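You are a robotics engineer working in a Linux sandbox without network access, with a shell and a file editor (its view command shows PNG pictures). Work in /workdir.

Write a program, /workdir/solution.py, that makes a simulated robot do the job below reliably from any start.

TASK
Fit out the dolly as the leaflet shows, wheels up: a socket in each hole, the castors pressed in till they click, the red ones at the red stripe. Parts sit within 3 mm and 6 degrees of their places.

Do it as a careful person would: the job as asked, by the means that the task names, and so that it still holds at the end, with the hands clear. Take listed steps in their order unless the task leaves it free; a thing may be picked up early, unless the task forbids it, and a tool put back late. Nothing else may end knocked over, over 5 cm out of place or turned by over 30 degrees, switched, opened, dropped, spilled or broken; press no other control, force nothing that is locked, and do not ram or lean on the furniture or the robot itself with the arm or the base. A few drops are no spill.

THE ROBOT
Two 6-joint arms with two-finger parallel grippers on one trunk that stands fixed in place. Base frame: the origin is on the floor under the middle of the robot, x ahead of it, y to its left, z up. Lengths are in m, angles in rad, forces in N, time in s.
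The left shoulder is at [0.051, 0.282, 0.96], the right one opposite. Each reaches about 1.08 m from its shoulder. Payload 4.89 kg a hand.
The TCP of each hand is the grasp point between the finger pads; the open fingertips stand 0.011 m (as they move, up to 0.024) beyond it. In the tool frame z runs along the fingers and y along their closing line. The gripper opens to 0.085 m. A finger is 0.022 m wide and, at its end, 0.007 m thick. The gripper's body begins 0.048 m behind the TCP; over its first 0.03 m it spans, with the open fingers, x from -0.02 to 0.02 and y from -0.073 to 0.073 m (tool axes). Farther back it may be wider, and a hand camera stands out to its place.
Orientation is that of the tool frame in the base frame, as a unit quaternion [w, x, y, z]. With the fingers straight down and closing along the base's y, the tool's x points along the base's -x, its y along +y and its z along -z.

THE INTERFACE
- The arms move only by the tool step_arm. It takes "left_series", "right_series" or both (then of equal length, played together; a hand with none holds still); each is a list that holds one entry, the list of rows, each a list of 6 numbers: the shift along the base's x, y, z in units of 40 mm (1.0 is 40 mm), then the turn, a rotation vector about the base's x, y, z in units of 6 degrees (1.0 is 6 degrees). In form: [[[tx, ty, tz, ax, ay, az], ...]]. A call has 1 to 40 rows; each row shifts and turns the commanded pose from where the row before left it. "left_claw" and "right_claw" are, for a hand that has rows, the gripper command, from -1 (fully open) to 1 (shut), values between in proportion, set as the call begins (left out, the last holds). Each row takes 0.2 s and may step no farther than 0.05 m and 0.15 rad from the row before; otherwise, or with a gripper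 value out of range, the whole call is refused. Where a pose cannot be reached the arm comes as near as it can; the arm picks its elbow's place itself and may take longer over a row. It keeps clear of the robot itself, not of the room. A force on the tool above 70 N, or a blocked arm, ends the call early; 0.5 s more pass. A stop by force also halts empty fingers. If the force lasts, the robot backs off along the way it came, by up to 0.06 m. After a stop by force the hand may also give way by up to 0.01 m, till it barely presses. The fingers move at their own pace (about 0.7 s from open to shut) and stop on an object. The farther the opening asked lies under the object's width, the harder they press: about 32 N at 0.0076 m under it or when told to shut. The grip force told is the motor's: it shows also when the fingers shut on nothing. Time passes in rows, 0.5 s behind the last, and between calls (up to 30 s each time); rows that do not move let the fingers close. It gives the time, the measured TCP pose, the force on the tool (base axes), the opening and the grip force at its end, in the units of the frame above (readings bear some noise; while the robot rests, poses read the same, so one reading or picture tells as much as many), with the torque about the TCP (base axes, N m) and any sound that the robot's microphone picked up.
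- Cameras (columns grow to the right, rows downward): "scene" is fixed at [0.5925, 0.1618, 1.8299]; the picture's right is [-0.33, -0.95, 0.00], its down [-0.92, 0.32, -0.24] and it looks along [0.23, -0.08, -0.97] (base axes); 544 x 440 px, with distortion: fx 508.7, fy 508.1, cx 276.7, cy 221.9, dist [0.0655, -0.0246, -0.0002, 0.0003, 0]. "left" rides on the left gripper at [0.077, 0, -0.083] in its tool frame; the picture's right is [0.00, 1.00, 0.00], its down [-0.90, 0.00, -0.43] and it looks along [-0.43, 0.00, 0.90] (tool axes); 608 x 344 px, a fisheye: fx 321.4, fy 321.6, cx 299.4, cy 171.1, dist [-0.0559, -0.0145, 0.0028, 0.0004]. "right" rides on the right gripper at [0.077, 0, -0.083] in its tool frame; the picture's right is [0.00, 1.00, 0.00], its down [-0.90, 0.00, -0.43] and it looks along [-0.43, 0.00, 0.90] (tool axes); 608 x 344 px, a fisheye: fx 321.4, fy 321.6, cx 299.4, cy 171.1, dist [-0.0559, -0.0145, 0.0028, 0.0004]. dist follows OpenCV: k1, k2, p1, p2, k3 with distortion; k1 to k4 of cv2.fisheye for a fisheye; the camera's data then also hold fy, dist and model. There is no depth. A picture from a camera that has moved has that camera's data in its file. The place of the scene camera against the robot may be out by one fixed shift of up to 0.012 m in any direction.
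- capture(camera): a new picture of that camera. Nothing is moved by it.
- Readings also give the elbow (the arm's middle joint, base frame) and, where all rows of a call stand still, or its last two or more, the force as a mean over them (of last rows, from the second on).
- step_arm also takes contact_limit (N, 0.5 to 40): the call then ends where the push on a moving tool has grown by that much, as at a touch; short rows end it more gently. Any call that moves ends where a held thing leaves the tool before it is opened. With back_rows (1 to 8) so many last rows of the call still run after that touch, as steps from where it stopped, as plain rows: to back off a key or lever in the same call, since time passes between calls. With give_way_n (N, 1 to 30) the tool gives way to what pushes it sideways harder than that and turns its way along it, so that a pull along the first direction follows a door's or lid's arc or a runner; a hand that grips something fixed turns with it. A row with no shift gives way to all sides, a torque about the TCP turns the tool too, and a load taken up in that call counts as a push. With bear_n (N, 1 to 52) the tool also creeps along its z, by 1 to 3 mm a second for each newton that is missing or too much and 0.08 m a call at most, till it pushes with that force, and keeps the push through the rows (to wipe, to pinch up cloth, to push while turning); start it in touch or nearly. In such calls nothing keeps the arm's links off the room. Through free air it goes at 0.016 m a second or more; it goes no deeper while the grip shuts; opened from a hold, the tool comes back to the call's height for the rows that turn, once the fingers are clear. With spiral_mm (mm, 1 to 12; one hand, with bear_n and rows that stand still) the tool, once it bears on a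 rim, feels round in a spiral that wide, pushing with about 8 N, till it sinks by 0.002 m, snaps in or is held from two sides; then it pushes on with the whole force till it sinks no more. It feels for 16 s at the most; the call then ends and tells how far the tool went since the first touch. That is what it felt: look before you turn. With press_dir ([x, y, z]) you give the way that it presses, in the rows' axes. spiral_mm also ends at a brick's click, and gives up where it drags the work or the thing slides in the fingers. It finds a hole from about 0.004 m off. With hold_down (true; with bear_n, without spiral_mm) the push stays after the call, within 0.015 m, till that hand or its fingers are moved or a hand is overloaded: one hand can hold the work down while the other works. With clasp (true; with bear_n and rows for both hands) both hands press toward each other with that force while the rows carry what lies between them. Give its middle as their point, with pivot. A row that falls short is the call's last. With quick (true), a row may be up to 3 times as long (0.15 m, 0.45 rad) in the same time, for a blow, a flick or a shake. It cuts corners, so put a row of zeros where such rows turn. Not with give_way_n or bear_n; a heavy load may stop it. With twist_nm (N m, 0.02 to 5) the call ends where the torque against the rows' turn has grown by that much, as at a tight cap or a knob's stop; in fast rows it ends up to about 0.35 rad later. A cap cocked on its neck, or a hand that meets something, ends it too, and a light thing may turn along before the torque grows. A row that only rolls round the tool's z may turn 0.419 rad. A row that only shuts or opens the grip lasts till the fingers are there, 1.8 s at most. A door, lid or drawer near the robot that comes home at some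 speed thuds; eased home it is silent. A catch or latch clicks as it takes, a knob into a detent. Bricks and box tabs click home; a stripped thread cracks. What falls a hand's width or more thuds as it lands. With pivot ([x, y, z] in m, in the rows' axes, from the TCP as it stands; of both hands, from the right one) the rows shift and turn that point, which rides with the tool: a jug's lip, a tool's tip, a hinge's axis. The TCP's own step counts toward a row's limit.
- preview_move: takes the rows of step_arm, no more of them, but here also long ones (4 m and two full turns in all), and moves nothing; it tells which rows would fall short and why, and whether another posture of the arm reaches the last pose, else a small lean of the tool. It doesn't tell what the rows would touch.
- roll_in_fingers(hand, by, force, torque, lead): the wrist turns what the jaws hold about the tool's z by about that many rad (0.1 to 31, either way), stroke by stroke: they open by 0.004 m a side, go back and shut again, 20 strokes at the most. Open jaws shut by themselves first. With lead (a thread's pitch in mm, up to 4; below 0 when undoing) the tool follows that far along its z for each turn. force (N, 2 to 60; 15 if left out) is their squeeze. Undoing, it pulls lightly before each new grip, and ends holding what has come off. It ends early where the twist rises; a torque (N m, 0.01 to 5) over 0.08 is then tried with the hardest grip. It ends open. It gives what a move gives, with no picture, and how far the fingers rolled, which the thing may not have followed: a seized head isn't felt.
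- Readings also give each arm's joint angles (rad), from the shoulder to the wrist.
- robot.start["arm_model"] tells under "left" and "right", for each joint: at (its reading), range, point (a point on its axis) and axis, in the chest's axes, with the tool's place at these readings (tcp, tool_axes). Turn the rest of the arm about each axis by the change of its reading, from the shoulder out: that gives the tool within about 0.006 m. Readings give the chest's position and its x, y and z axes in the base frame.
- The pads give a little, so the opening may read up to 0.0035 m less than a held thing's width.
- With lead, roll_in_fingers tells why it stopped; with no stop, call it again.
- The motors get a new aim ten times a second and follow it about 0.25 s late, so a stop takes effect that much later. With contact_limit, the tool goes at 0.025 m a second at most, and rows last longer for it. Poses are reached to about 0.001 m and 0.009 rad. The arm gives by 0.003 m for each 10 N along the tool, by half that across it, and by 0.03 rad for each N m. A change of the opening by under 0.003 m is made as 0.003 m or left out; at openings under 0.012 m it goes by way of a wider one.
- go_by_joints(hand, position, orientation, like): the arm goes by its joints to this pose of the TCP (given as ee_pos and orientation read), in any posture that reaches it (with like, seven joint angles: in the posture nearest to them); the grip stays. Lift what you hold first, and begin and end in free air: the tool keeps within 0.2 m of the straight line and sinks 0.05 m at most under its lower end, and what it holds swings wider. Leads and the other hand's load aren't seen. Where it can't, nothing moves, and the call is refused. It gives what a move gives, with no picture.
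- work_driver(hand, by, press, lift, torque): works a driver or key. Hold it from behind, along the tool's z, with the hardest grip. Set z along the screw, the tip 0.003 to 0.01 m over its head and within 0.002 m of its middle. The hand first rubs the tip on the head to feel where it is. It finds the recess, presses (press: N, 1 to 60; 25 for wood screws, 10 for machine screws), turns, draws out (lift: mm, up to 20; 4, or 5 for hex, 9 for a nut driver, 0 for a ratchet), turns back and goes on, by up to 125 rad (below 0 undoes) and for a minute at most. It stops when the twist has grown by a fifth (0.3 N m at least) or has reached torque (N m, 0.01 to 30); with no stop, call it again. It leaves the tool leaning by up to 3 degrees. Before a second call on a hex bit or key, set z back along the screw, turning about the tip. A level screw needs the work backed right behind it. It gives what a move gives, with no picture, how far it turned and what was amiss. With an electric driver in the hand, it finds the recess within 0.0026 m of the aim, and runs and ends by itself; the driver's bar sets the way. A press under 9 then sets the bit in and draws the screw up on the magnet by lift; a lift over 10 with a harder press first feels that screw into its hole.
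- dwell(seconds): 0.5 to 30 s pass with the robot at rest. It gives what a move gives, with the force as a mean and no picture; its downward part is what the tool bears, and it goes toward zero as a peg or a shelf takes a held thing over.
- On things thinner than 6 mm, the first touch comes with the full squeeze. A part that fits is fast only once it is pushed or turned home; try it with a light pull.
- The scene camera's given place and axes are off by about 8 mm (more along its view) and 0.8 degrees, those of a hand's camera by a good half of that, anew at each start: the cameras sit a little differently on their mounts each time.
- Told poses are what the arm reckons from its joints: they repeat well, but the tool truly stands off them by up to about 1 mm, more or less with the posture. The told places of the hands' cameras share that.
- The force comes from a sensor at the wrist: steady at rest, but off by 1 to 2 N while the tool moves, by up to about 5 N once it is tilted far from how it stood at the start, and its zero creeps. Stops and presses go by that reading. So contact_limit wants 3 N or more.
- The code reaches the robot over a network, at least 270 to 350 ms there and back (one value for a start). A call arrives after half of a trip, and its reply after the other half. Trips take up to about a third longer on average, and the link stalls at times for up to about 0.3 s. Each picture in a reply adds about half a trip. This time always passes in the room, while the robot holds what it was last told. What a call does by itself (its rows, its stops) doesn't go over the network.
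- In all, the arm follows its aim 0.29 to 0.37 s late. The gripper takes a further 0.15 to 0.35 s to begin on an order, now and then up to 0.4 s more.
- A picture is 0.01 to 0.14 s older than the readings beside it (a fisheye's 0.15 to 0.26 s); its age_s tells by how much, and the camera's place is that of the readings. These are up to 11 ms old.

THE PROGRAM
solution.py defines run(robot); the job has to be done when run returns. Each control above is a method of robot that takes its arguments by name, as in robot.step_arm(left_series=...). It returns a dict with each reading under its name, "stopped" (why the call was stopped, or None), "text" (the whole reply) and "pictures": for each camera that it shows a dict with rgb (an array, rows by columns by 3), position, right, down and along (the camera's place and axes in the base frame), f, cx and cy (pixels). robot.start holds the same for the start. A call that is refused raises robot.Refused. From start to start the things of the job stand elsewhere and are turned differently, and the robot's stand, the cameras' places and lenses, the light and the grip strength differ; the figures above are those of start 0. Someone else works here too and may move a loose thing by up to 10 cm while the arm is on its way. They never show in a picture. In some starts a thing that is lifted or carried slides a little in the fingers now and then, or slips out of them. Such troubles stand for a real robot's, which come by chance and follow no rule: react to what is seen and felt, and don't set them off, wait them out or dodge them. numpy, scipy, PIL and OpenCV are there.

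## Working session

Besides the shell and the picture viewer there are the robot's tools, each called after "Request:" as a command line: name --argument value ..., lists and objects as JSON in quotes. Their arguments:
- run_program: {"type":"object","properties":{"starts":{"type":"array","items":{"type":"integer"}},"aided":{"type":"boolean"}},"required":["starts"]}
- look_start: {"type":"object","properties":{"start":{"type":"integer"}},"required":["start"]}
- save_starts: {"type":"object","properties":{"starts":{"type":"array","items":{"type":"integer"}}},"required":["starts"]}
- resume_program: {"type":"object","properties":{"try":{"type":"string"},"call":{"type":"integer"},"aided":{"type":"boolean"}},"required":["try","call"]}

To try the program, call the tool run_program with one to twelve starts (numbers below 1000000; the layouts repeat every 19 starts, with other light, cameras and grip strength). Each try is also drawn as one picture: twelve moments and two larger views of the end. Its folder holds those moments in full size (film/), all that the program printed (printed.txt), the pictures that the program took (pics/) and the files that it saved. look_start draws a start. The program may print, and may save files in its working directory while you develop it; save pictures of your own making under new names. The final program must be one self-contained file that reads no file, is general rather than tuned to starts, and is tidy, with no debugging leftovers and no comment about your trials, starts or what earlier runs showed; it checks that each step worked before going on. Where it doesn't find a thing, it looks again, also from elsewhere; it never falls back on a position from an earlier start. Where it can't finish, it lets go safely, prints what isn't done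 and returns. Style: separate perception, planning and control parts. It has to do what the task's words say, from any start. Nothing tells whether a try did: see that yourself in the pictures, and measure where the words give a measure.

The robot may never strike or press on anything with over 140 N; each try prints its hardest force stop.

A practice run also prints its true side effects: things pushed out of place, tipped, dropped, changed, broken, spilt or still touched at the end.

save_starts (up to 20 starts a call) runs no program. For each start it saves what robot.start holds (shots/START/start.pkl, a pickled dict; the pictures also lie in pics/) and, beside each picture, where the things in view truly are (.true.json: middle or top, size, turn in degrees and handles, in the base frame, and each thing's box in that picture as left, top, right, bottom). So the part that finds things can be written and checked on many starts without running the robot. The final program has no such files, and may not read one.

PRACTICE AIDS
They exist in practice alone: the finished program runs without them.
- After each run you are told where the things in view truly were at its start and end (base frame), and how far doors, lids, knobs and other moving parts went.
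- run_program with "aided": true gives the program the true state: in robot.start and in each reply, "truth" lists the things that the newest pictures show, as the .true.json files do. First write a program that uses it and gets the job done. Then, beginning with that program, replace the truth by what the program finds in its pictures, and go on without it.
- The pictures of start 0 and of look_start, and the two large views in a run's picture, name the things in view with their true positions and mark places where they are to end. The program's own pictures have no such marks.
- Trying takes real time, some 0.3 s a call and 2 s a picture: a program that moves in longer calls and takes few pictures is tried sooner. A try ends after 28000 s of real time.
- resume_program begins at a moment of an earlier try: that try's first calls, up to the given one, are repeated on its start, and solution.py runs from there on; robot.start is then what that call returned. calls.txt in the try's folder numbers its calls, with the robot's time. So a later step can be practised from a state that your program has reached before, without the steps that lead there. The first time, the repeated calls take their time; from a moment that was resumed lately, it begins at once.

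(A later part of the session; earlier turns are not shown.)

```bash
cd /workdir && sed -n '/^def find_deck/,$p' src/b_perception.py
```

```text
def find_deck(views, board):
    """The deck's pose in its stops: the way round that puts the stripe where red shows."""
    def redness(pose):
        points = moved(pose, np.linspace(*(STRIPE_BLOCK.mean(0) + np.outer((-1, 1), 0.04 * Y)), 9))
        tones = np.concatenate([sample(view.tones, view.pixels(points))[0] for view in views])
        return (tones[:, 0] + tones[:, 2] - 2 * tones[:, 1]).sum()
    return max([board, board @ turn(Z, np.pi)], key=redness)


TOOL_SPREAD = np.array([0.0006] * 3 + [0.0012] * 3)
DECK_SPREAD = np.array([0.0007, 0.0007, 0, 0, 0, 0.005])


def calibrate(views, board, deck):
    """Measure the board, the deck and the cameras' mounts together, and correct the views.

    Returns the poses of the board and of the deck.
    """
    cameras = list(dict.fromkeys(view.camera for view in views))
    stages = [(True, (20, 14, 10, 6), 0.02), (False, (5, 3), 0.005), (False, (5, 3, 2, 2), 0.002)]
    for stage, (green_only, reaches, doubt) in enumerate(stages):
        with_pads = stage == len(stages) - 1

        def unpack(numbers):
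            steps = twist(numbers.reshape(-1, 6))
            mounts = {camera: camera.mount @ step for camera, step in zip(cameras, steps[2:])}
            tools = [view.told @ step for view, step in zip(views, steps[2 + len(cameras):])]
            return board @ steps[0], board @ steps[0] @ inverse(board) @ deck @ steps[1], mounts, tools

        def arrange(numbers):
            new_board, new_deck, mounts, tools = unpack(numbers)
            back = inverse(np.array([mounts[view.camera] for view in views]))
            seen = back @ inverse(np.array(tools))
            return np.concatenate([seen @ new_board, seen @ new_deck] + [back] * with_pads)

        targets = [(view, shape) for shape in (BOARD, DECK) for view in views]
        targets += [(view, pad_shape(view.millimetres)) for view in views] * with_pads
        spread = np.concatenate([doubt * np.array([1, 1, 1, 0, 0, 2]), DECK_SPREAD * with_pads]
                                + [np.full(6, min(doubt, 0.006))] * len(cameras)
                                + [TOOL_SPREAD] * len(views))
        numbers, shown, borne = fit_edges(targets, arrange, spread, reaches,
                                          [(BOARD, board), (DECK, deck)], green_only)
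        board, deck, mounts, tools = unpack(numbers)
        for camera in cameras:
            camera.mount = mounts[camera]
    for view, tool in zip(views, tools):
        view.tool = tool
    for camera in cameras:
        own = [view.camera is camera for view, _ in targets]
        camera.clarity = borne[own].sum() / (shown[own].sum() + 1)
        camera.mat_hue = np.median(np.vstack([view.mat_hues for view in views if view.camera is camera]), 0)
    return board, deck


# How each colour looks beside the mat: blobs of (share, middle, spread) in the terms of View.hues.
LOOKS = {
    GREEN: [(0.8, (0, 0, 0), (0.025, 0.025, 0.15)), (0.2, (0.02, 0, -0.4), (0.04, 0.04, 0.35))],
    WOOD: [(0.7, (0.42, -0.2, 0.3), (0.035, 0.06, 0.17)), (0.3, (0.4, -0.2, -0.3), (0.05, 0.09, 0.35))],
    RED: [(0.7, (1.17, 0.05, -0.65), (0.2, 0.08, 0.4)), (0.3, (1.2, 0.03, -1.6), (0.22, 0.1, 0.4))],
    GREY: [(0.7, (0.21, 0.17, 0.18), (0.025, 0.03, 0.17)), (0.3, (0.21, 0.12, -0.25), (0.05, 0.06, 0.35))],
    DARK: [(1, (0.24, 0.14, -0.5), (0.04, 0.04, 0.28))],
    STEEL: [(0.7, (0.22, 0.14, 0.35), (0.03, 0.04, 0.28)), (0.3, (0.24, 0.02, -0.2), (0.11, 0.11, 0.45))],
    WHITE: [(0.45, (0.22, 0.1, 0.72), (0.03, 0.03, 0.11)), (0.3, (0.23, 0.09, 0.3), (0.04, 0.05, 0.3)),
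            (0.25, (0.19, 0.13, 0.72), (0.06, 0.08, 0.15))],
    HOLE: [(0.5, (0.22, 0.1, -0.2), (0.04, 0.05, 0.4)), (0.5, (0.33, -0.2, -0.8), (0.17, 0.22, 0.45))],
    BENCH: [(0.9, (0.21, 0.13, 0.49), (0.02, 0.025, 0.07)), (0.1, (0.2, 0.13, 0.2), (0.025, 0.03, 0.2))],
    UNKNOWN: [(0.7, (0.23, 0.1, 0.5), (0.05, 0.08, 0.25)), (0.3, (0.35, 0, -0.3), (0.25, 0.2, 0.7))]}


def bell(deviations):
    return np.exp(-0.5 * (deviations ** 2).sum(-1))


class Evidence:
    """For one view, how much better each colour explains a pixel than the things known so far."""

    def __init__(self, view, screens):
        self.view = view
        self.to_camera = inverse(view.pose)
        self.depth = np.full(view.hues.shape[:2], np.inf, np.float32)
        self.expected = np.full(view.hues.shape[:2], UNKNOWN)
        for shape, pose in screens:
            self.draw(shape, pose)
        self.draw(finger_shape(view.millimetres), view.tool)
        self.depth[view.hues[..., 2] < np.log(9)] = 0
        hues = self.evenly_lit(view.hues - view.camera.mat_hue)
        self.fits = np.log(1.5 + np.array([
            sum(share / np.prod(spread) * bell((hues - view.camera.rendering(middle)) / spread)
                for share, middle, spread in LOOKS[colour]) / 16 for colour in sorted(LOOKS)], np.float32))
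        self.weigh()

    def draw(self, shape, pose):
        back = inverse(pose) @ self.view.pose
        reach, colour = shape.cast(back[:3, 3], self.view.camera.rays @ back[:3, :3].T)
        nearer = reach < self.depth.ravel()
        self.depth.ravel()[nearer], self.expected.ravel()[nearer] = reach[nearer], colour[nearer]

    def evenly_lit(self, hues):
        """Take out broad light and shade, as the mat, the wood and the bench show them."""
        usual = np.array([self.view.camera.rendering(LOOKS[colour][0][1]) for colour in sorted(LOOKS)])
        bare = np.isin(self.expected, (GREEN, WOOD, BENCH))
        excess, light = hues - usual[self.expected], 0
        for tolerance in ((0.1, 0.1, 0.6), (0.06, 0.06, 0.2)):
            trust = bare * bell((excess - light) / tolerance)
            sums = np.dstack([excess * trust[..., None], trust]).astype(np.float32)
            sums = cv2.GaussianBlur(sums, (0, 0), 14)
            light = sums[..., :3] / (sums[..., 3:] + 0.03)
        return hues - light

    def weigh(self):
        known = np.take_along_axis(self.fits, self.expected[None], 0)
        self.sharp = np.clip(self.fits - known, -2.5, 2.5) / 2.5
        self.sharp[:, self.depth == 0] = 0
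        self.soft = np.array([cv2.GaussianBlur(layer, (0, 0), 1.3) for layer in self.sharp])

    def explain(self, part):
        self.draw(part.kind.shape, part.pose)
        self.weigh()

    def look_up(self, points):
        """Row and column of points in the camera's frame, and whether they could show there."""
        pixels = self.view.camera.pixels(points)
        inside = self.view.camera.covers(pixels, 1)
        column, row = np.moveaxis(((pixels + 0.5) / 2 * inside[..., None]).astype(np.int32), -1, 0)
        return row, column, inside & (length(points) < self.depth[row, column] + 0.002)

    def rate(self, shape, poses, count, sharp):
        """The evidence over the shape's image at each pose, and the area that could show."""
        points, colours, areas = shape.sights
        local = (self.to_camera @ poses).astype(np.float32)
        toward_eye = -(spot(local, shape.middle)[:, None] @ local[:, :3, :3])[:, 0]
        sight = (toward_eye @ shape.SIGHT_DIRECTIONS.T).argmax(1)
        row, column, shows = self.look_up(moved(local, points[sight, :count]))
        layers = self.sharp if sharp else self.soft
        evidence = layers[colours[sight, :count], row, column] * shows
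        return evidence.mean(1) * areas[sight], shows.mean(1) * areas[sight]


NEAR_ENOUGH = 0.47


def peaks(evidences, images, board, heights):
    """Places over the bench where the images of several views agree on something, the best first."""
    grid = np.stack(np.meshgrid(np.arange(-0.58, 0.56, 0.008), np.arange(-0.2, 0.28, 0.008), heights), -1)
    grid = moved(board, grid.reshape(-1, 3)).astype(np.float32)
    total, seen = np.zeros(len(grid)), np.zeros(len(grid))
    for evidence, image in zip(evidences, images):
        points = moved(evidence.to_camera.astype(np.float32), grid)
        row, column, shows = evidence.look_up(points)
        shows &= length(points) < NEAR_ENOUGH
        total += shows * np.sqrt(np.maximum(image[row, column], 0))
        seen += shows
    merit = total / (seen + 0.7) * (seen >= 2)
    while merit.max() > 0.13:
        place = grid[merit.argmax()]
        merit[length((grid - place) * (1, 1, 0.5)) < 0.025] = 0
        yield place


def blobs(image, size):
    """How much an image stands out at each pixel from its wider surroundings."""
    return cv2.GaussianBlur(image, (0, 0), size) - cv2.GaussianBlur(image, (0, 0), 3 * size)


def likely_spots(kind, evidences, board):
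    """Places that show the kind's colour."""
    def image(evidence):
        mark, hub = np.maximum(evidence.sharp[[kind.mark, DARK]], 0)
        return blobs(mark + 0.5 * hub * (kind is GREY_CASTOR), 3.5 if kind is SOCKET else 6)

    return peaks(evidences, map(image, evidences), board, np.arange(0, 0.09, 0.008))


def marked_spots(kind, evidences, board):
    """Places that show edges where the bench should be bare."""
    def image(evidence):
        bare = cv2.erode((evidence.expected == BENCH).astype(np.uint8), np.ones((11, 11)))
        return blobs(halved(length(evidence.view.grain)) * bare, 3.5 if kind is SOCKET else 6)

    return peaks(evidences, map(image, evidences), board, [0.004])


@dataclass
class Reading:
    """A part's pose, and how well the edges and the colours bear it out (0 to 1)."""
    pose: np.ndarray
    edges: float
    colours: float
    merit: float

    def shows(self, kind, on_bare_bench):
        if on_bare_bench:  # there a socket hardly differs from the ground in colour
            return self.edges > kind.least_support + 0.12 and self.colours > (-0.15 if kind is SOCKET else 0)
        return (self.edges > kind.least_support and self.colours > 0.1
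                and self.edges + self.colours > (0.95 if kind is SOCKET else 0.72))


USUAL_CLARITY = 0.75
FREE_SPREAD = np.array([0.003] * 3 + [0.12] * 3)
UPRIGHT_SPREAD = np.array([0.003] * 3 + [0.002, 0.002, 0.12])
SEATED_SPREAD = np.array([0.0002] * 3 + [0.002, 0.002, 0.12])
HELD_SPREAD = np.array([0.0004, 0.0002, 0.0004, 0.005, 0.02, 0.005])
SLID_SPREAD = np.array([0.002, 0.0003, 0.002, 0.03, 0.06, 0.03])
SEARCH_SPREAD = np.array([0.005] * 3 + [0.25] * 3)
SEARCH_ROUNDS = [(1, 90), (0.8, 60), (0.6, 45), (0.45, 32), (0.35, 24), (0.25, 18), (0.18, 12)]


def measure(kind, pose, views, screens, spread=FREE_SPREAD, axes=np.eye(4), reaches=(5, 3, 2)):
    """Fit a part to its edges; the spread is meant along the given axes of the part's frame.

    Gives its pose and, per view, the count of edge points shown and of those that a camera of
    the usual clarity would bear out.
    """
    def arrange(step):
        return pose @ axes @ twist(step, spot(inverse(axes), kind.centre)) @ inverse(axes)

    back = inverse(np.array([view.pose for view in views]))
    numbers, shown, borne = fit_edges([(view, kind.shape) for view in views],
                                      lambda step: back @ arrange(step), spread, reaches, screens)
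    return arrange(numbers), shown, borne * [USUAL_CLARITY / view.camera.clarity for view in views]


def read(kind, pose, evidences, screens, **options):
    """Measure a part near the given pose, and judge the result."""
    pose, shown, borne = measure(kind, pose, [e.view for e in evidences], screens, **options)
    evidence, area = np.sum([e.rate(kind.shape, pose[None], None, True) for e in evidences], 0)[:, 0]
    return Reading(pose, borne.sum() / max(shown.sum(), 30), evidence / max(area, 1e-4),
                   borne.sum() * 1.5e-6 + evidence - 0.2 * area)


def best_by_colour(kind, poses, evidences, spread, count):
    """Improve the poses until the colours agree with them; gives the best few that differ."""
    def score(tried, scale):
        points, sharp = (40, False) if scale > 0.4 else (120, scale < 0.2)
        return sum(evidence.rate(kind.shape, tried, points, sharp)[0] for evidence in evidences)

    poses = poses[np.argsort(-score(poses, 1))[:len(poses) // 20]]
    poses, best = climb(score, poses, spread, SEARCH_ROUNDS, kind.centre)[0], []
    while len(poses) and len(best) < count:
        best.append(poses[0])
        poses = poses[kind.discord(poses, poses[0]) > 0.005]
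    return best


def best_by_edges(kind, poses, slides, views, screens, count, stride=1):
    """Shift each pose by the slide that lays it best on the pictures' edges; gives the best few."""
    shape, options = kind.shape, []
    for pose in poses:
        slid, marks, total = shift(slides) @ pose, np.zeros(len(slides)), 30
        for view in views:
            shown = view.shown_edges(shape, pose, screens)
            if len(shown) > 10:
                shown = shown[::stride]
                to_camera, points = (inverse(view.pose) @ slid).astype(np.float32), shape.edge_points[shown]
                pixels, further = (view.camera.pixels(moved(to_camera, each.astype(np.float32)))
                                   for each in (points, points + 5e-4 * shape.edge_tangents[shown]))
                x, y = np.moveaxis(unit(further - pixels), -1, 0)
                marks += (sample(view.grain, pixels) * np.stack([y * y - x * x, -2 * x * y], -1)).sum((1, 2))
                total += len(shown)
        options.append((marks.max() / total, slid[marks.argmax()]))
    return [pose for _, pose in sorted(options, key=lambda option: -option[0])[:count]]


def square_of_slides(first, second, reach, step):
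    """Shifts along two directions, up to `reach` either way."""
    return np.array(list(product(np.arange(-reach, reach + step / 2, step), repeat=2))) @ [first, second]


def slid_poses(load, view, count):
    """The poses to which a held part may have slid on the pads that best suit the picture."""
    turns = twist(np.outer(np.arange(-48, 49, 4) * DEGREE, np.r_[0, 0, 0, Y]), load.centre)
    slides = square_of_slides(view.tool[:3, 0], view.tool[:3, 2], 0.018, 0.0015)
    return best_by_edges(load.kind, view.tool @ turns @ load.pose, slides, [view], [], count)


def resting_poses(kind, ground):
    """The ways in which a part may rest on flat ground, its centre over the given point."""
    turns = turn(Z, np.arange(0, 360, 8) * DEGREE)
    if kind is SOCKET:
        turns = np.concatenate([turns @ turn(X, 72 * DEGREE), turn(X, [0, np.pi])])
    else:
        turns = np.concatenate([turns @ turn(X, side * np.pi / 2) for side in (-1, 1)])
    poses = turns @ shift(-kind.centre)
    return shift(ground - moved(poses, kind.shape.corners)[..., 2].min(1)[:, None] * Z) @ poses


def views_of(place, views):
    return [view for view in views if length(view.pose[:3, 3] - place) < NEAR_ENOUGH
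            and view.camera.covers(view.pixels(place[None]), 0)[0]]


class Scene:
    """What is known of the bench: the board, the deck and the parts, all from the pictures."""

    def __init__(self, board, deck):
        self.board, self.deck, self.parts = board, deck, []

    def screens(self, without=None):
        return ([(BENCH_TOP, self.board), (BOARD, self.board), (DECK, self.deck)]
                + [(part.kind.shape, part.pose) for part in self.parts if part is not without])

    def missing(self, kind):
        return kind.count - sum(part.kind is kind for part in self.parts)

    def places(self, kind):
        """The finished poses of that kind of part, the far ones first."""
        holes = DECK_HOLES + (kind is not SOCKET) * FLANGE_HEIGHT * Z
        ends = {SOCKET: holes[:, 0] != 0, GREY_CASTOR: holes[:, 0] < 0, RED_CASTOR: holes[:, 0] > 0}
        poses = self.deck @ shift(holes[ends[kind]])
        return poses[np.argsort(-np.round((inverse(self.board) @ poses)[:, 1, 3], 1), kind="stable")]

    def seats(self, kind):
        """Where the origin of that kind of part lies when it stands in a hole."""
        if kind is SOCKET:
            return moved(self.deck, DECK_HOLES)
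        return np.r_[moved(self.board, CASTOR_RACK_HOLES),
                     moved(self.deck, DECK_HOLES + FLANGE_HEIGHT * Z)]

    def register(self, view, load=None):
        """Correct the tool's pose in a view by the board and the deck; `load` is what it holds."""
        def arrange(numbers):
            return inverse(view.told @ twist(numbers) @ view.camera.mount) @ poses

        poses = np.array([self.board, self.deck])
        held = [] if load is None else [(load.kind.shape, view.told @ load.pose)]
        numbers = fit_edges([(view, BOARD), (view, DECK)], arrange, TOOL_SPREAD, (4, 3, 2),
                            self.screens() + held)[0]
        view.tool = view.told @ twist(numbers)
        return view

    def is_covered(self, socket):
        top = spot(socket.pose, FLANGE_HEIGHT * Z)
        return any(length(part.pose[:3, 3] - top) < 0.004 for part in self.parts)

    def measure(self, part):
        """Fit a part to its views. One that is all but upright or in a hole is taken to be so."""
        kind, screens = part.kind, self.screens(without=part)
        fits = [measure(kind, part.pose, part.views, screens)]
        pose, seats = fits[0][0], self.seats(kind)
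        if abs(pose[2, 2]) > np.cos(10 * DEGREE):
            upright = turn(np.cross(pose[:3, 2], Z) * np.sign(pose[2, 2])) @ pose
            upright[:3, 3] += spot(pose, kind.centre) - spot(upright, kind.centre)
            seat, spread = seats[length(seats - upright[:3, 3]).argmin()], UPRIGHT_SPREAD
            if length(seat - upright[:3, 3]) < 0.005:
                upright[:3, 3], spread = seat, SEATED_SPREAD
            fits.append(measure(kind, upright, part.views, screens, spread))
        part.pose = fits[-1 if fits[-1][2].sum() > 0.78 * fits[0][2].sum() else 0][0]

    def could_rest(self, kind, pose):
        """Whether a part at that pose neither lies inside the fixed things nor floats."""
        points = moved(inverse(self.board) @ pose, kind.shape.skin)
        gaps = box_gaps(points, FIXED_BLOCKS).min(0)
        gaps[length(points[:, None, :2] - HOLES[:, :2]).min(1) < 0.01] = 0
        return -0.003 < gaps.min() < 0.012

    def read_spot(self, kind, place, evidences):
        """The pose of that kind of part, lying any way, that best explains the views of a place."""
        def scattered(turns):
            places = place + RANDOM.normal(size=(len(turns), 3)) * 0.004
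            return shift(places) @ turns @ shift(-kind.centre)

        def best_of(poses, known=()):
            readings = [*known, *(read(kind, pose, evidences, self.screens()) for pose in poses)]
            return max(readings, key=lambda reading: (self.could_rest(kind, reading.pose), reading.merit))

        any_way = scattered(frame(Rotation.random(3000, random_state=RANDOM).as_matrix()))
        upright = scattered(turn(Z, np.linspace(0, 2 * np.pi, 400)))
        best = best_of(best_by_colour(kind, any_way, evidences, SEARCH_SPREAD, 4) + best_by_colour(
            kind, upright, evidences, SEARCH_SPREAD * (1, 1, 1, 0, 0, 1), 2))
        if kind is not SOCKET and 0.3 < best.edges < 0.62:
            poses = [best.pose @ shift(kind.centre) @ turn(Z, flip) @ turn(Y, angle * DEGREE)
                     @ shift(-kind.centre) for flip in (0, np.pi) for angle in range(0, 360, 8)]
            best = best_of([pose for pose in poses if self.could_rest(kind, pose)], [best])
        return best

    def read_bare_spot(self, kind, place, evidences):
        """The same for a place on the bare bench, where pale parts show by their edges alone."""
        ground = np.r_[place[:2], self.board[2, 3] + BENCH_BLOCK[1, 2]]
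        views = sorted((each.view for each in evidences), key=lambda view: length(view.pose[:3, 3] - place))
        poses = best_by_edges(kind, resting_poses(kind, ground), square_of_slides(X, Y, 0.026, 0.002),
                              views[:4], self.screens(), 5, stride=3)
        return max((read(kind, pose, evidences, self.screens(), spread=FREE_SPREAD / 2) for pose in poses),
                   key=lambda reading: (self.could_rest(kind, reading.pose), reading.edges))

    def is_still_there(self, part, views, spread):
        """Whether the views show the part's edges at its pose."""
        pose, shown, borne = measure(part.kind, part.pose, views, self.screens(without=part), spread,
                                     reaches=(6, 3, 2))
        return (part.kind.discord(pose, part.pose) < 0.005
                and borne.sum() > part.kind.least_support * (shown.sum() + 5))

    def confirm(self, part, view):
        """Whether a new view shows the part where it was; if so, it helps to measure it."""
        if not self.is_still_there(part, [view], FREE_SPREAD / 6):
            return False
        part.views.append(view)
        self.measure(part)
        return True

    def review(self, views):
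        """Measure anew the known parts that the views should show, and forget those that are gone."""
        for part in sorted(self.parts, key=lambda part: part.kind is SOCKET):
            near, screens = views_of(part.centre, views), self.screens(without=part)
            shown = sum(len(view.shown_edges(part.kind.shape, part.pose, screens)) for view in near)
            if len(near) < 2 or shown < 4000 * part.kind.shape.radius or self.is_covered(part):
                continue
            if self.is_still_there(part, near, FREE_SPREAD):
                part.views = near
                self.measure(part)
            else:
                self.parts.remove(part)

    def update(self, views):
        """Review the known parts, and look for the others where their colours show."""
        self.review(views)
        if not any(self.missing(kind) for kind in KINDS):
            return
        evidences = [Evidence(view, self.screens()) for view in views]
        for kind, on_bare_bench in product(reversed(KINDS), (False, True)):
            self.add_covered_sockets()
            self.seek(kind, evidences, on_bare_bench)

    def seek(self, kind, evidences, on_bare_bench):
        """Read the likeliest spots, until no part of that kind is missing or too many were barren."""
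        spots, read_spot, patience = ((marked_spots, self.read_bare_spot, 4) if on_bare_bench
                                      else (likely_spots, self.read_spot, 8))
        barren = []
        while self.missing(kind) > 0 and len(barren) < patience:
            place = next((place for place in spots(kind, evidences, self.board)
                          if all(length(place - other) > 0.02 for other in barren)), None)
            if place is None:
                break
            near = views_of(place, [evidence.view for evidence in evidences])
            reading = read_spot(kind, place, [each for each in evidences if each.view in near])
            if not (reading.shows(kind, on_bare_bench) and self.could_rest(kind, reading.pose)):
                barren.append(place)
                continue
            part = Part(kind, reading.pose, near)
            self.measure(part)
            self.parts.append(part)
            for evidence in evidences:
                evidence.explain(part)

    def add_covered_sockets(self):
        """A castor that stands at a flange's height over the deck has a socket under it."""
        for socket in (Part(SOCKET, place) for place in self.places(SOCKET)):
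            if self.is_covered(socket) and all(length(part.centre - socket.centre) > 0.01
                                               for part in self.parts):
                self.parts.append(socket)

    def find_held(self, load, view):
        """The pose in the tool's frame of the part between the fingers, or None if it is unclear."""
        def fit(pose, spread):
            axes = frame((inverse(pose) @ view.tool)[:3, :3])
            pose, shown, borne = measure(load.kind, pose, [view], [], spread, axes, (7, 4, 3, 2))
            return borne.sum() / (shown.sum() + 15), pose

        expected = view.tool @ load.pose
        support, pose = fit(expected, HELD_SPREAD)
        if support < 0.5 or load.kind.discord(pose, expected) > 0.0015:
            fits = [fit(start, SLID_SPREAD) for start in [pose] + slid_poses(load, view, 5)]
            best = max(fits, key=lambda option: option[0])
            if best[0] > support + 0.05:
                support, pose = best
        return inverse(view.tool) @ pose if support > 0.4 else None
```

```bash
cd /workdir && cat src/c_planning.py
```

```text
# =====================================================================================
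# Planning
# =====================================================================================

def ramp(value, free, full):
    """0 up to `free`, 1 at `full`, rising with the square between and beyond."""
    return np.maximum((value - free) / (full - free), 0) ** 2


class Chain:
    """Kinematics of one arm: a turret, three parallel joints, and a wrist of two.

    The right arm is the mirror image of the left one.
    """

    UPPER_ARM, FOREARM, OFFSET, WRIST, HAND = 0.425, 0.392, 0.134, 0.1, 0.242

    def __init__(self, start, side):
        model = start["arm_model"][side]
        chest = frame(np.array(start["chest axes"]).T, start["chest position"])
        self.side = side
        self.sign = 1 if side == "left" else -1
        self.mirror = np.diag([1.0, self.sign, 1, 1])
        self.foot = shift(spot(chest, np.array(model["point"][0]))) @ self.mirror
        self.limits = np.delete(model["range"], 2, axis=0)

    def joints(self, tools):
        """Joint angles with the elbow up; beyond its reach the arm is given as stretched."""
        local = inverse(self.foot) @ tools @ self.mirror
        wrist = spot(local, -self.HAND * Z)
        span = np.maximum(length(wrist[..., :2]), self.OFFSET)
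        heading = np.arctan2(wrist[..., 1], wrist[..., 0]) + np.arcsin(self.OFFSET / span)
        local = turn(Z, -heading) @ local
        along = local[..., :3, 2]
        pitch = np.arctan2(-along[..., 0], -along[..., 2])
        swing = np.arcsin(np.clip(along[..., 1], -1, 1))
        link = turn(Y, pitch)[..., :3, 0]
        roll = np.arctan2((local[..., :3, 1] * link).sum(-1), -(local[..., :3, 0] * link).sum(-1))
        end = spot(local, -self.HAND * Z) - self.WRIST * link
        square = end[..., 0] ** 2 + end[..., 2] ** 2 - self.UPPER_ARM ** 2 - self.FOREARM ** 2
        elbow = np.arccos(np.clip(square / (2 * self.UPPER_ARM * self.FOREARM), -1, 1))
        shoulder = np.arctan2(end[..., 0], end[..., 2]) - np.arctan2(
            self.FOREARM * np.sin(elbow), self.UPPER_ARM + self.FOREARM * np.cos(elbow))
        return np.stack([-heading, shoulder, elbow, shoulder + elbow - pitch,
                         swing + np.pi / 2, -roll], -1)

    def links(self, joints):
        """Poses at the elbow, at the forearm's end, at the wrist's middle, and of the tool."""
        turret, shoulder, elbow, bend, swing, roll = np.moveaxis(joints, -1, 0)
        upper = self.foot @ turn(Z, -turret) @ turn(Y, shoulder) @ shift(self.UPPER_ARM * Z)
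        fore = upper @ turn(Y, elbow) @ shift(self.FOREARM * Z)
        wrist = fore @ turn(Y, -bend) @ shift((self.WRIST, -self.OFFSET, 0))
        tool = (wrist @ turn(X, swing - np.pi / 2) @ turn(Z, roll) @ turn(Y, np.pi)
                @ shift(self.HAND * Z) @ self.mirror)
        return upper, fore, wrist, tool

    def balls(self, joints):
        """Middles of balls, ARM_RADIUS large, that stand for the arm behind the hand."""
        upper, fore, wrist, _ = self.links(joints)
        return np.stack([spot(upper, -0.04 * Y), spot(upper, -0.13 * Y),
                         spot(fore, -self.FOREARM / 2 * Z), spot(fore, 0 * Z),
                         spot(wrist, -self.WRIST * X), spot(wrist, 0 * Z)], -2)

    def strain(self, joints):
        """How awkward a posture is; infinite where the arm could not be trusted to get there."""
        room = np.minimum(joints - self.limits[:, 0], self.limits[:, 1] - joints).min(-1)
        elbow, swing = joints[..., 2], np.abs(joints[..., 4] - np.pi / 2)
        cost = ramp(elbow, 0.9, 0.35) + ramp(swing, 0.8, 1.15) + ramp(room, 0.2, 0.05)
        return np.where((elbow > 0.3) & (swing < 1.2) & (room > 0.04), cost, np.inf)

    def can_follow(self, joints):
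        inside = (joints > self.limits[:, 0] + 0.01) & (joints < self.limits[:, 1] - 0.01)
        smooth = np.abs(np.diff(joints, axis=0)).max() < 0.5
        return smooth and inside[1:].all() and joints[1:, 2].min() > 0.2


class Room:
    """What the arm has to keep off. Gaps wider than FAR are given as FAR."""

    FAR, ARM_RADIUS = 0.02, 0.07
    RIMS = np.concatenate([solid.edge_points[solid.edge_points[:, 2] > 0.004]
                           for solid in BOARD.solids + DECK.solids if solid.colour == WOOD])

    def __init__(self, board, parts):
        self.board, self.to_board = board, inverse(board)
        skins = [moved(part.pose, part.kind.shape.skin) for part in parts]
        self.points = np.concatenate([moved(board, self.RIMS)] + skins)
        self.tree = cKDTree(self.points)

    def block_gaps(self, poses, points):
        """For each pose, the least gap between the points that it carries and the fixed things."""
        placed = moved(self.to_board @ poses, points)
        low = np.nonzero(placed[..., 2] < 0.03 + self.FAR)
        gaps = box_gaps(placed, KEEP_OUT_BLOCKS).min((0, 2), initial=self.FAR)
        np.minimum.at(gaps, low[0], box_gaps(placed[low], FIXED_BLOCKS).min(0))
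        return gaps

    def hand_gaps(self, tools, opening):
        boxes = hand_blocks(round(opening * 1000))
        gaps = self.block_gaps(tools, hand_corners(round(opening * 1000)))
        middles = spot(tools, -0.07 * Z)
        reach = 0.16 + length(middles - middles.mean(0)).max()
        near = self.points[length(self.points - middles.mean(0)) < reach]
        near = np.c_[near, np.ones(len(near))].astype(np.float32)
        x, y, z = (inverse(tools)[:, axis].astype(np.float32) @ near.T for axis in range(3))
        y = np.abs(y)
        tool, point = np.nonzero((z < boxes[0, 1, 2] + self.FAR) & (y < 0.075 + self.FAR)
                                 & (np.abs(x) < np.where(z < -0.06, 0.1, 0.02) + self.FAR))
        local = np.c_[x[tool, point], y[tool, point], z[tool, point]]
        np.minimum.at(gaps, tool, box_gaps(local, boxes).min(0))
        return gaps

    def arm_gaps(self, chain, joints):
        balls = chain.balls(joints)
        fixed = box_gaps(moved(self.to_board, balls), np.r_[FIXED_BLOCKS, KEEP_OUT_BLOCKS]).min(0)
        loose = self.tree.query(balls, distance_upper_bound=self.ARM_RADIUS + self.FAR)[0]
        return np.minimum(np.minimum(fixed, loose).min(-1) - self.ARM_RADIUS, self.FAR)

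    def part_gaps(self, kind, poses):
        points = kind.shape.skin[::3]
        loose = self.tree.query(moved(poses, points), distance_upper_bound=self.FAR)[0]
        return np.minimum(self.block_gaps(poses, points), loose.min(-1))


def line(first, last, count=12):
    """Poses along the straight way from one pose to another."""
    share = np.linspace(0, 1, count)
    rotation = turn(turn_between(first, last), share)[:, :3, :3] @ first[:3, :3]
    return frame(rotation, first[:3, 3] + share[:, None] * (last[:3, 3] - first[:3, 3]))


def pose_gaps(chain, room, tools, opening, load=None):
    gaps = np.minimum(room.hand_gaps(tools, opening), room.arm_gaps(chain, chain.joints(tools)))
    return gaps if load is None else np.minimum(gaps, room.part_gaps(load.kind, tools @ load.pose))


def leeway(chain, room, path, opening, load):
    """The least gap along a path, not counting that its ends may be tight; 0 if the arm cannot follow."""
    if not chain.can_follow(chain.joints(path)):
        return 0
    gaps = pose_gaps(chain, room, path, opening, load)
    from_ends = np.minimum(length(path[:, :3, 3] - path[0, :3, 3]) + Room.FAR - gaps[0],
                           length(path[:, :3, 3] - path[-1, :3, 3]) + Room.FAR - gaps[-1])
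    return (gaps + np.maximum(Room.FAR - gaps[[0, -1]].min() - from_ends / 3, 0)).min()


def find_path(chain, room, start, goal, opening, load=None):
    """The lowest roomy way between two poses: up, across as the joints would turn, and down."""
    best, best_gap = None, 0.002
    for rise, straight in product((0, 0.025, 0.05, 0.08, 0.12, 0.17), (True, False)):
        ends = np.array([start, goal])
        ends[:, 2, 3] = np.maximum(ends[:, 2, 3], ends[:, 2, 3].min() + rise)
        across = chain.links(np.linspace(*chain.joints(ends), 48))[3]
        if straight:
            across[:, :3, :3] = np.concatenate([ends[:1], across[1:-1], ends[1:]])[:, :3, :3]
            across[:, :3, 3] = np.linspace(*ends[:, :3, 3], len(across))
        path = np.concatenate([line(start, ends[0], 4), across, line(ends[1], goal, 4)])
        gap = leeway(chain, room, path, opening, load)
        if gap > best_gap:
            best, best_gap = path, gap
        if gap > 0.9 * Room.FAR:
            break
    return best


CARRYING_GAP = 0.014


def low_path(chain, room, path, opening, load):
    """The path sunk toward what lies under it, so that a part that slips has not far to fall."""
    heights = path[:, 2, 3]
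    lowest, sinking = heights.copy(), np.ones(len(path), bool)
    for sink in np.arange(0.006, np.ptp(heights), 0.006):
        sinking &= heights - sink > heights[[0, -1]].min()
        sinking &= pose_gaps(chain, room, shift(-sink * Z) @ path, opening, load) > CARRYING_GAP
        lowest[sinking] = heights[sinking] - sink
    steps = length(np.diff(path[:, :2, 3], axis=0)) + 0.1 * length(turn_between(path[:-1], path[1:]))
    way = np.r_[0, np.cumsum(steps)]
    sloped = (lowest - np.maximum(np.abs(way[:, None] - way) - 0.015, 0)).max(1)
    low = shift(np.outer(np.minimum(sloped - heights, 0), Z)) @ path
    return low if leeway(chain, room, low, opening, load) > 0.8 * CARRYING_GAP else path


# The tool pointing down with its camera on the robot's side, in the board's frame.
POINTING_DOWN = frame(np.array([-Y, -X, -Z]).T)


def viewpoints(chain, room, target, distance, lean, roll):
    """Free poses from which the camera sees the target, those most like the wish first.

    The wish is the tool's lean away from the robot and its roll, both in degrees.
    """
    changes = np.array(list(product((0, 12, 24, 36, -12), (0, 15, -15), (0, 25, -25))))
    leans, sways, rolls = ((changes + (lean, 0, roll * chain.sign)) * DEGREE).T
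    tools = room.board @ turn(X, leans) @ turn(Y, sways) @ POINTING_DOWN @ turn(Z, rolls)
    aim = spot(CAMERA_MOUNT, distance * unit(Z - 0.08 * Y))
    tools[:, :3, 3] += target - spot(tools, aim)
    joints = chain.joints(tools)
    costs = length(changes / (20, 20, 40)) + chain.strain(joints)
    gaps = np.minimum(room.hand_gaps(tools, WIDE_OPEN), room.arm_gaps(chain, joints))
    return [tools[k] for k in np.argsort(costs) if np.isfinite(costs[k]) and gaps[k] > 0.015]


def resting_pose(chain):
    """Fingers down, drawn back from the bench on the arm's own side."""
    return frame(np.diag([-1.0, 1, -1]), (0.42, 0.3 * chain.sign, 1.06))


PLAY = 0.006  # how much wider than a part the fingers open at the least
BACK_OFF, LIFT = 0.07, 0.045


@dataclass
class Grasps:
    """Ways to hold a part: the tool's poses in its frame, the widths held, and what each costs.

    Only in an exact grasp does the camera see enough of the part to steer it into a hole.
    """
    tools: np.ndarray
    widths: np.ndarray
    costs: np.ndarray
    exact: np.ndarray


def pinch(centre, closing, width, lean, roll, depth):
    """The tool's pose with the fingertips `depth` beyond the centre; unleant it points down."""
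    across = np.cross(closing, -Z)
    axes = frame(np.array([unit(across), closing, np.cross(unit(across), closing)]).T, centre)
    return axes @ turn(Y, lean * DEGREE) @ turn(Z, roll * DEGREE) @ shift((depth - fingertip(width)) * Z)


def pinch_across(kind, axes, lean, roll, depth):
    """A pinch round as much of the part as comes between the pads: the tool's pose and the width."""
    tool = axes @ pinch(0 * Z, Y, WIDE_OPEN, lean, roll, depth)
    x, y, z = moved(inverse(tool), kind.shape.edge_points).T
    spanned = y[(np.abs(x) < 0.0115) & (z < fingertip(WIDE_OPEN))]
    width = min(round(np.ptp(spanned), 3), WIDE_OPEN)
    return tool @ shift((0, spanned.min() + width / 2, fingertip(WIDE_OPEN) - fingertip(width))), width


def slanted_pinches(kind):
    """Across a lying part at any slant from its axis, to get it out of a narrow spot.

    Off the firm slants the part may turn between the pads, and is then taken anew.
    """
    if kind is SOCKET:
        middle, sides, depths, firm = -0.005 * Z, (90,), (0, 0.004), [(0, 0)]
    else:
        middle, sides, depths = WHEEL_CENTRE, (90, -90), (0.004, 0.009)
        firm = [(0, 0.0065), (35, -0.003), (50, 0.005)]  # from the wheel to the crown, past the stem
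    slants = firm + [(slant, 0) for slant in range(-75, 76, 15) if slant]
    for (slant, aside), side in product(slants, sides):
        axes = shift(middle) @ turn(Y, slant * DEGREE) @ shift(aside * X) @ turn(X, side * DEGREE)
        for lean, roll, depth in product(range(-45, 46, 15), (0, 180), depths):
            tool, width = pinch_across(kind, axes, lean, roll, depth)
            cost = ramp(-depth, -depths[1], 0) + ramp(abs(lean), 30, 45)
            if width < WIDE_OPEN - PLAY:
                yield tool, width, cost + (0.7 if (slant, aside) in firm else 4), False


def socket_pinches():
    """By the flange and by the body."""
    width = 2 * FLANGE_RADIUS
    for lean, depth in product(range(-90, 91, 10), (0, 0.002, 0.005, 0.008)):
        cost = 0.5 * (depth < 0.002) + ramp(abs(lean), 0, 60)
        yield pinch(SOCKET.centre, Y, width, lean, 0, depth), width, cost, True
    width = 2 * BODY_RADIUS
    for lean, depth in product(range(90, 271, 15), (0.002, 0.005)):
        yield pinch(-0.012 * Z, Y, width, lean, 0, depth), width, 1.0, False


def castor_pinches():
    """By the wheel's tread and by the fork's sides."""
    width = 2 * WHEEL_RADIUS
    for slant, lean, roll, depth in product(range(-60, 61, 15), range(-90, 91, 15), (0, 180),
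                                            (0.004, 0.009, 0.015)):
        closing = turn(Y, slant * DEGREE)[:3, 0]
        cost = ramp(abs(slant), 0, 65) + ramp(-depth, -0.015, -0.001) * np.cos(lean * DEGREE)
        yield pinch(WHEEL_CENTRE, closing, width, lean, roll, depth), width, cost, True
    for lean, roll, depth in product(range(-120, 121, 15), (0, 180), (0.006, 0.012, 0.018)):
        cost = 0.3 + ramp(-depth, -0.018, -0.002)
        yield pinch(WHEEL_CENTRE, Y, FORK_WIDTH, lean, roll, depth), FORK_WIDTH, cost, False


@lru_cache(maxsize=None)
def grasps_for(kind):
    """The pinches in which only the pads touch the part."""
    def fits(tool, width, *_):
        points = moved(inverse(tool), kind.shape.skin)
        points[:, 1] = np.abs(points[:, 1])
        shut = box_gaps(points, hand_blocks(round(width * 1000))).min(1)
        coming = box_gaps(points + np.array([0, 0.02])[:, None, None] * Z,
                          hand_blocks(round((width + PLAY) * 1000)))
        return shut[0] > -0.0005 and shut[1:].min() > 0.003 and coming.min() > 0.002

    pinches = [*(socket_pinches() if kind is SOCKET else castor_pinches()), *slanted_pinches(kind)]
    tools, widths, costs, exact = map(np.array, zip(*(each for each in pinches if fits(*each))))
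    off_axis = tilt(unit(spot(tools, CAMERA_MOUNT[:3, 3]) - kind.centre))
    end_on = np.exp(-(off_axis / 0.22) ** 2)  # seen along its axis, a part hides how it leans
    return Grasps(tools, widths, costs + 1.5 * end_on * exact, exact)


@dataclass(eq=False)
class Station:
    """Where a part is taken or left: its pose, and whether it stands in a hole there."""
    kind: Kind
    pose: np.ndarray
    in_hole: bool = False
    drop: float = 0.0  # from how high the part may be let go, to keep the fingers off the ground
    pressed: bool = False

    @property
    def poses(self):
        """All the poses that are as good: a socket may be turned about its axis."""
        return self.pose @ turn(Z, np.arange(0, 360, 15 if self.kind is SOCKET else 360) * DEGREE)

    @property
    def hover(self):
        """The shift from here to where the part is clear of the hole or the ground."""
        return shift(((self.kind.shank if self.in_hole else 0.012) + 0.012) * Z)

    def shares_hole_with(self, pose):
        return (self.in_hole and length(pose[:3, 3] - self.pose[:3, 3]) < 0.006
                and tilt(pose[:3, 2]) < 10 * DEGREE)

    def stances(self, chains, room, grasps, least_gap=0.0012):
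        """For each arm and grasp: what it costs to hold the part here, and the tool's best pose."""
        poses = self.poses
        tools = (poses @ grasps.tools[:, None]).reshape(-1, 4, 4)
        widths = np.repeat(grasps.widths, len(poses))
        costs = np.full((len(chains), len(tools)), np.inf)
        usable = np.repeat(grasps.exact | (not self.in_hole), len(poses)) & (tools[:, 2, 2] < 0.1)
        for width in np.unique(widths[usable]):
            chosen = np.nonzero(usable & (widths == width))[0]
            rises = self.rises(tools[chosen], width)
            tools[chosen, 2, 3] += rises
            chosen, rises = chosen[rises <= self.drop], rises[rises <= self.drop]
            costs[:, chosen] = 80 * rises + stance_costs(chains, room, tools[chosen], width, least_gap)
        costs += ramp(tilt(-tools[:, :3, 2]), 0.35, 0.95 if self.pressed else 1.5)
        costs = costs.reshape(len(chains), -1, len(poses))
        best = costs.argmin(-1) + np.arange(costs.shape[1]) * len(poses)
        return costs.min(-1), tools[best]

    def rises(self, tools, width):
        if not self.drop:
            return np.zeros(len(tools))
        lowest = moved(tools, hand_corners(round(width * 1000)))
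        ground = self.pose[2, 3] if self.in_hole else moved(self.pose, self.kind.shape.skin)[:, 2].min()
        return np.maximum(ground + 0.0025 - lowest[..., 2].min(1), 0)


def stance_costs(chains, room, tools, width, least_gap):
    """For each arm and pose: the cost of coming in open, shutting and lifting, or the reverse."""
    back, up = shift(-BACK_OFF * Z), shift(LIFT * Z)
    joints = [chain.joints(np.array([tools, tools @ back, up @ tools])) for chain in chains]
    costs = np.array([chain.strain(angles).max(0) for chain, angles in zip(chains, joints)])
    gaps = np.where(np.isfinite(costs).any(0), Room.FAR, -1)
    checks = [(tools, width + PLAY), (tools, width), (shift(0.02 * Z) @ tools, width),
              (up @ tools, width), (tools @ shift(-0.025 * Z), width + PLAY), (tools @ back, width + PLAY)]
    for poses, opening in checks:
        left = gaps > least_gap
        if left.any():
            gaps[left] = np.minimum(gaps[left], room.hand_gaps(poses[left], opening))
    for cost, chain, angles in zip(costs, chains, joints):
        left = (gaps > least_gap) & np.isfinite(cost)
        left[left] = room.arm_gaps(chain, angles[:2, left]).min(0) > 0.005
        cost[~left] = np.inf
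    return costs + ramp(-gaps, -0.009, -0.0015)


def free_spots(room):
    """Flat spots on the deck and on the mat where a part may be laid down."""
    spots = moved(room.board, np.array([(0, -0.02, DECK_BLOCK[1, 2])]
                                       + [(0.385 * x, -0.065 * y, 0) for x, y in SIGNS]))
    return spots[room.tree.query(spots + 0.015 * Z)[0] > 0.05]


def stands_on_edge(part):
    return part.kind is not SOCKET and abs(part.pose[2, 0]) > 0.5


def lying_stations(part, room):
    """The part on its side, turned every way, on each free spot.

    A castor on its edge can be held by its sides only: left half way over, it settles on its side.
    """
    kind = part.kind
    slopes = (72, 96) if kind is SOCKET else (90, -90)
    rolls = (0, -45, 45) if stands_on_edge(part) else (0,)
    for ground, slope, roll, angle in product(free_spots(room)[:3], slopes, rolls, range(0, 360, 45)):
        pose = turn(Z, angle * DEGREE) @ turn(X, slope * DEGREE) @ turn(Z, roll * DEGREE)
        pose = pose @ shift(-kind.shape.middle)
        pose = shift(ground - moved(pose, kind.shape.skin)[:, 2].min() * Z) @ pose
        if room.part_gaps(kind, (shift(0.012 * Z) @ pose)[None])[0] > 0.008:
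            yield Station(kind, pose, drop=0.004)


def standing_stations(kind, room, seats):
    """A castor standing, turned every way, in each of those holes that is free."""
    poses = [frame((room.board @ turn(Z, angle * DEGREE))[:3, :3], seat)
             for seat, angle in product(seats, range(0, 360, 30)) if kind is not SOCKET]
    return [Station(kind, pose, in_hole=True) for pose in poses
            if room.part_gaps(kind, (shift((kind.shank + 0.008) * Z) @ pose)[None])[0] > 0.005]


class Route:
    """The cheapest way to bring a part to one of the goals, by way of the stops where need be."""

    REGRASP_COST = 1.0

    def __init__(self, chains, room, part, goals, stops=(), shunned=()):
        self.part, self.goals, self.stations = part, goals, [*goals, *stops]
        grasps = grasps_for(part.kind)
        costs = np.array([station.stances(chains, room, grasps)[0] + 1.0 * (not station.in_hole)
                          for station in self.stations])
        self.remaining = np.r_[np.zeros(len(goals)), np.full(len(stops), np.inf)]
        for _ in range(3):
            onward = (costs + self.remaining[:, None, None]).min(0) + grasps.costs
            self.remaining[len(goals):] = (costs + onward).min((1, 2))[len(goals):] + self.REGRASP_COST
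        totals, tools = Station(part.kind, part.pose).stances(chains, room, grasps)
        for failed in shunned:
            totals += 2 * np.exp(-(length(turn_between(tools, failed)) / 0.4) ** 2
                                 - (length(tools[..., :3, 3] - failed[:3, 3]) / 0.03) ** 2)
        totals += onward
        choices = list(zip(*np.unravel_index(np.argsort(totals, axis=None)[:20], totals.shape)))

        def can_swivel(arm, k):
            return (totals[arm, k] < totals.min() + 1.5 and np.isfinite(costs[0, arm, k])
                    and swivel_path(chains[arm], room, tools[arm, k], goals[0].pose @ grasps.tools[k],
                                    part.pose[:3, 3], grasps.widths[k]) is not None)

        self.in_socket = goals[0].pressed and goals[0].shares_hole_with(part.pose)
        self.arm, k = next((each for each in choices if self.in_socket and can_swivel(*each)), choices[0])
        self.cost, self.width, self.exact = totals.min(), grasps.widths[k], grasps.exact[k]
        self.grasp = inverse(part.pose) @ tools[self.arm, k]

    def destinations(self, chain, room, load):
        """Where the part can go as it is really held, best first: (cost, station, the tool's pose)."""
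        grasps = Grasps(*map(np.array, ([inverse(load.pose)], [self.width], [0], [self.exact])))
        options = []
        for station, remaining in zip(self.stations, self.remaining):
            if np.isfinite(remaining):
                costs, tools = station.stances([chain], room, grasps, least_gap=-0.0005)
                options.append((costs[0, 0] + remaining + (not station.in_hole), station, tools[0, 0]))
        return sorted((option for option in options if np.isfinite(option[0])), key=lambda option: option[0])


def hinders(part, kind, place):
    """Whether a part lies where one of that kind has to come down to its place."""
    way = moved(shift(np.outer((0, 0.02, 0.04), Z)) @ place, kind.shape.skin).reshape(-1, 3)
    return cKDTree(way).query(moved(part.pose, part.kind.shape.skin))[0].min() < 0.008


def best_opening(room, tool, width):
    """The opening that leaves the fingers most room both from the part and from other things."""
    poses = tool @ shift(np.outer((0, -0.02, -0.04), Z))
    return max((min(width + play, WIDE_OPEN) for play in (0.013, 0.011, 0.009, PLAY)),
               key=lambda opening: min((opening - width) / 2, room.hand_gaps(poses, opening).min()))


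def swivel_path(chain, room, start, goal, axis_point, opening):
    """The way from one pose to another by turning about an upright axis, or None."""
    angle = turn_between(start, goal)[2]
    for sweep in (angle, angle - np.copysign(2 * np.pi, angle)):
        path = twist(np.outer(np.linspace(0, sweep, 36), [0, 0, 0, 0, 0, 1]), axis_point) @ start
        joints = chain.joints(path)
        if (chain.can_follow(joints) and np.isfinite(chain.strain(joints)).all()
                and pose_gaps(chain, room, path, opening).min() > 0.002):
            return path
    return None


def same_grasp(part, tool, grasp):
    """The tool's pose for a grasp on a part measured anew; a socket's turn does not count."""
    spins = turn(Z, np.arange(0, 360, 0.5 if part.kind is SOCKET else 360) * DEGREE)
    tools = part.pose @ spins @ grasp
    return tools[length(turn_between(tools, tool)).argmin()]
```

```bash
cd /workdir && cat src/d_control.py
```

```text
# =====================================================================================
# Control
# =====================================================================================

class Arm:
    """One arm with its hand and camera. Moves give True if they ran to their end."""

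    ROW_SHIFT, ROW_TURN, MOST_ROWS = 0.04, 6 * DEGREE, 40
    STILL = [0.0] * 6
    STIFFNESS = 3000  # newtons for each metre that the commanded pose lies off, roughly
    TRIES = [radius * turn(Z, 2 * np.pi * step * k / count)[:3, 0]
             for radius, count, step in ((0.0013, 5, 2), (0.0028, 7, 3)) for k in range(count)]

    def __init__(self, robot, side):
        self.robot, self.side = robot, side
        self.chain = Chain(robot.start, side)
        self.camera = Camera(robot.start["pictures"][side])
        self.sounds = []  # what was heard, with where the hand was then
        self.load = None
        self.drift = np.eye(4)  # the pose that the arm tells, as a change of its true pose
        self.take_readings(robot.start)

    def take_readings(self, reply):
        w, x, y, z = reply[f"{self.side}_orientation"]
        rotation = Rotation.from_quat([x, y, z, w]).as_matrix()
        self.pose = frame(rotation, reply[f"{self.side}_ee_pos"])
        self.force = np.array(reply[f"{self.side}_contact_force"])
        self.opening = float(np.clip(reply[f"{self.side}_grip_width"], 0, WIDE_OPEN))
        self.sounds += [(text, self.pose[:3, 3]) for text in reply["text"].splitlines()
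                        if text.startswith("heard")]

    def heard(self, word):
        """Where the hand was at each such sound since this was last asked."""
        places = [place for text, place in self.sounds if word in text]
        self.sounds = [sound for sound in self.sounds if word not in sound[0]]
        return places

    @property
    def height(self):
        return self.pose[2, 3]

    @property
    def holds(self):
        return self.load is not None and self.opening > 0.005

    def play(self, rows, opening=None, **options):
        if opening is not None:
            options[f"{self.side}_claw"] = float(np.clip(1 - 2 * opening / WIDE_OPEN, -1, 1))
        for first in range(0, len(rows), self.MOST_ROWS):
            series = {f"{self.side}_series": [rows[first:first + self.MOST_ROWS]]}
            reply = self.robot.step_arm(**series, **options)
            self.take_readings(reply)
            if reply["stopped"]:
                return False
        return True

    def follow(self, path, stride=0.035, swing=0.13, **options):
        """Go along the poses, by at most `stride` and `swing` a row, easing in and out."""
        path = np.concatenate([self.pose[None], path])
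        effort = np.maximum(length(np.diff(path[:, :3, 3], axis=0)) / stride,
                            length(turn_between(path[:-1], path[1:])) / swing) + 1e-9
        marks = np.r_[0, np.cumsum(effort)]
        pace = np.r_[0.4, np.ones(max(int(np.ceil(marks[-1] - 0.8)), 0)), 0.4]
        index = np.interp(np.r_[0, np.cumsum(pace)] / pace.sum() * marks[-1], marks,
                          np.arange(len(path)))
        before = np.minimum(index.astype(int), len(path) - 2)
        first, last, share = path[before], path[before + 1], index - before
        poses = turn(turn_between(first, last), share) @ first
        places = first[:, :3, 3] + share[:, None] * (last[:, :3, 3] - first[:, :3, 3])
        rows = np.c_[np.diff(places, axis=0) / self.ROW_SHIFT,
                     turn_between(poses[:-1], poses[1:]) / self.ROW_TURN]
        return self.play(rows.tolist() + [self.STILL] * 2, **options)

    def go(self, pose, **options):
        return self.follow(pose[None], **options)

    def is_at(self, pose):
        return (length(self.pose[:3, 3] - pose[:3, 3]) < 0.004
                and length(turn_between(self.pose, pose)) < 2 * DEGREE)

    def grip(self, opening):
        self.play([self.STILL] * 4, opening)

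    def feel_to(self, pose, limit=6.0, stride=0.005):
        """Go straight to a pose, but stop at a touch."""
        return self.go(pose, stride=stride, contact_limit=limit)

    def push(self, *offsets):
        """Shift the commanded pose by each offset in turn, whatever is in the way."""
        rows = []
        for offset in offsets:
            steps = int(length(offset) / 0.004) + 1
            rows += [[*(offset / steps / self.ROW_SHIFT).tolist(), 0, 0, 0]] * steps + [self.STILL]
        return self.play(rows + [self.STILL] * 2)

    def way_out(self, rest):
        """The level shift that would ease a sideways push on the hand."""
        sideways = (self.force - rest) * (1, 1, 0)
        return unit(sideways) * min(length(sideways) / self.STIFFNESS, 0.002) * (length(sideways) > 1.3)

    def ease_off(self, rest):
        for _ in range(5):
            bearing = max(self.force[2] - rest[2] - 1, 0)
            if bearing < 2 and not self.way_out(rest).any():
                break
            self.push(self.way_out(rest) + bearing / self.STIFFNESS * Z)

    def lower_into(self, floor, inside):
        """Lower the load into a hole, down to the hand's height `floor`. True if it got below `inside`.

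        On a slope the hand yields sideways; on a rim or a ledge it tries spots round about.
        """
        rest, centre, tries = self.force, self.pose[:3, 3], iter(self.TRIES)
        for _ in range(20):
            self.feel_to(shift((floor - 0.002 - self.height) * Z) @ self.pose, 4, 0.0025)
            if self.height < floor + 0.003 or not self.holds:
                break
            self.push(-0.003 * Z)
            if self.way_out(rest).any():
                self.push(self.way_out(rest) + 0.002 * Z)
            elif self.force[2] - rest[2] > 2.5:
                aside = None if self.height < inside else next(tries, None)
                if aside is None:
                    break
                self.push(0.005 * Z, (centre + aside - self.pose[:3, 3]) * (1, 1, 0))
        self.ease_off(rest)
        return self.holds and self.height < inside

    def press_to_click(self, floor):
        """Press the load down, harder step by step. True if it clicks, or bears more than that takes."""
        rest, home = self.force, bool(self.heard("snap"))
        for _ in range(24):
            if home or self.height < floor - 0.012 or not self.push(self.way_out(rest) / 2 - 0.003 * Z):
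                break
            home = bool(self.heard("snap")) or self.force[2] - rest[2] > 40
        self.ease_off(rest)
        return home

    def view(self):
        picture = self.robot.capture(camera=self.side)["pictures"][self.side]
        return View(self.camera, picture, self.pose[:3, 3], self.opening)
```

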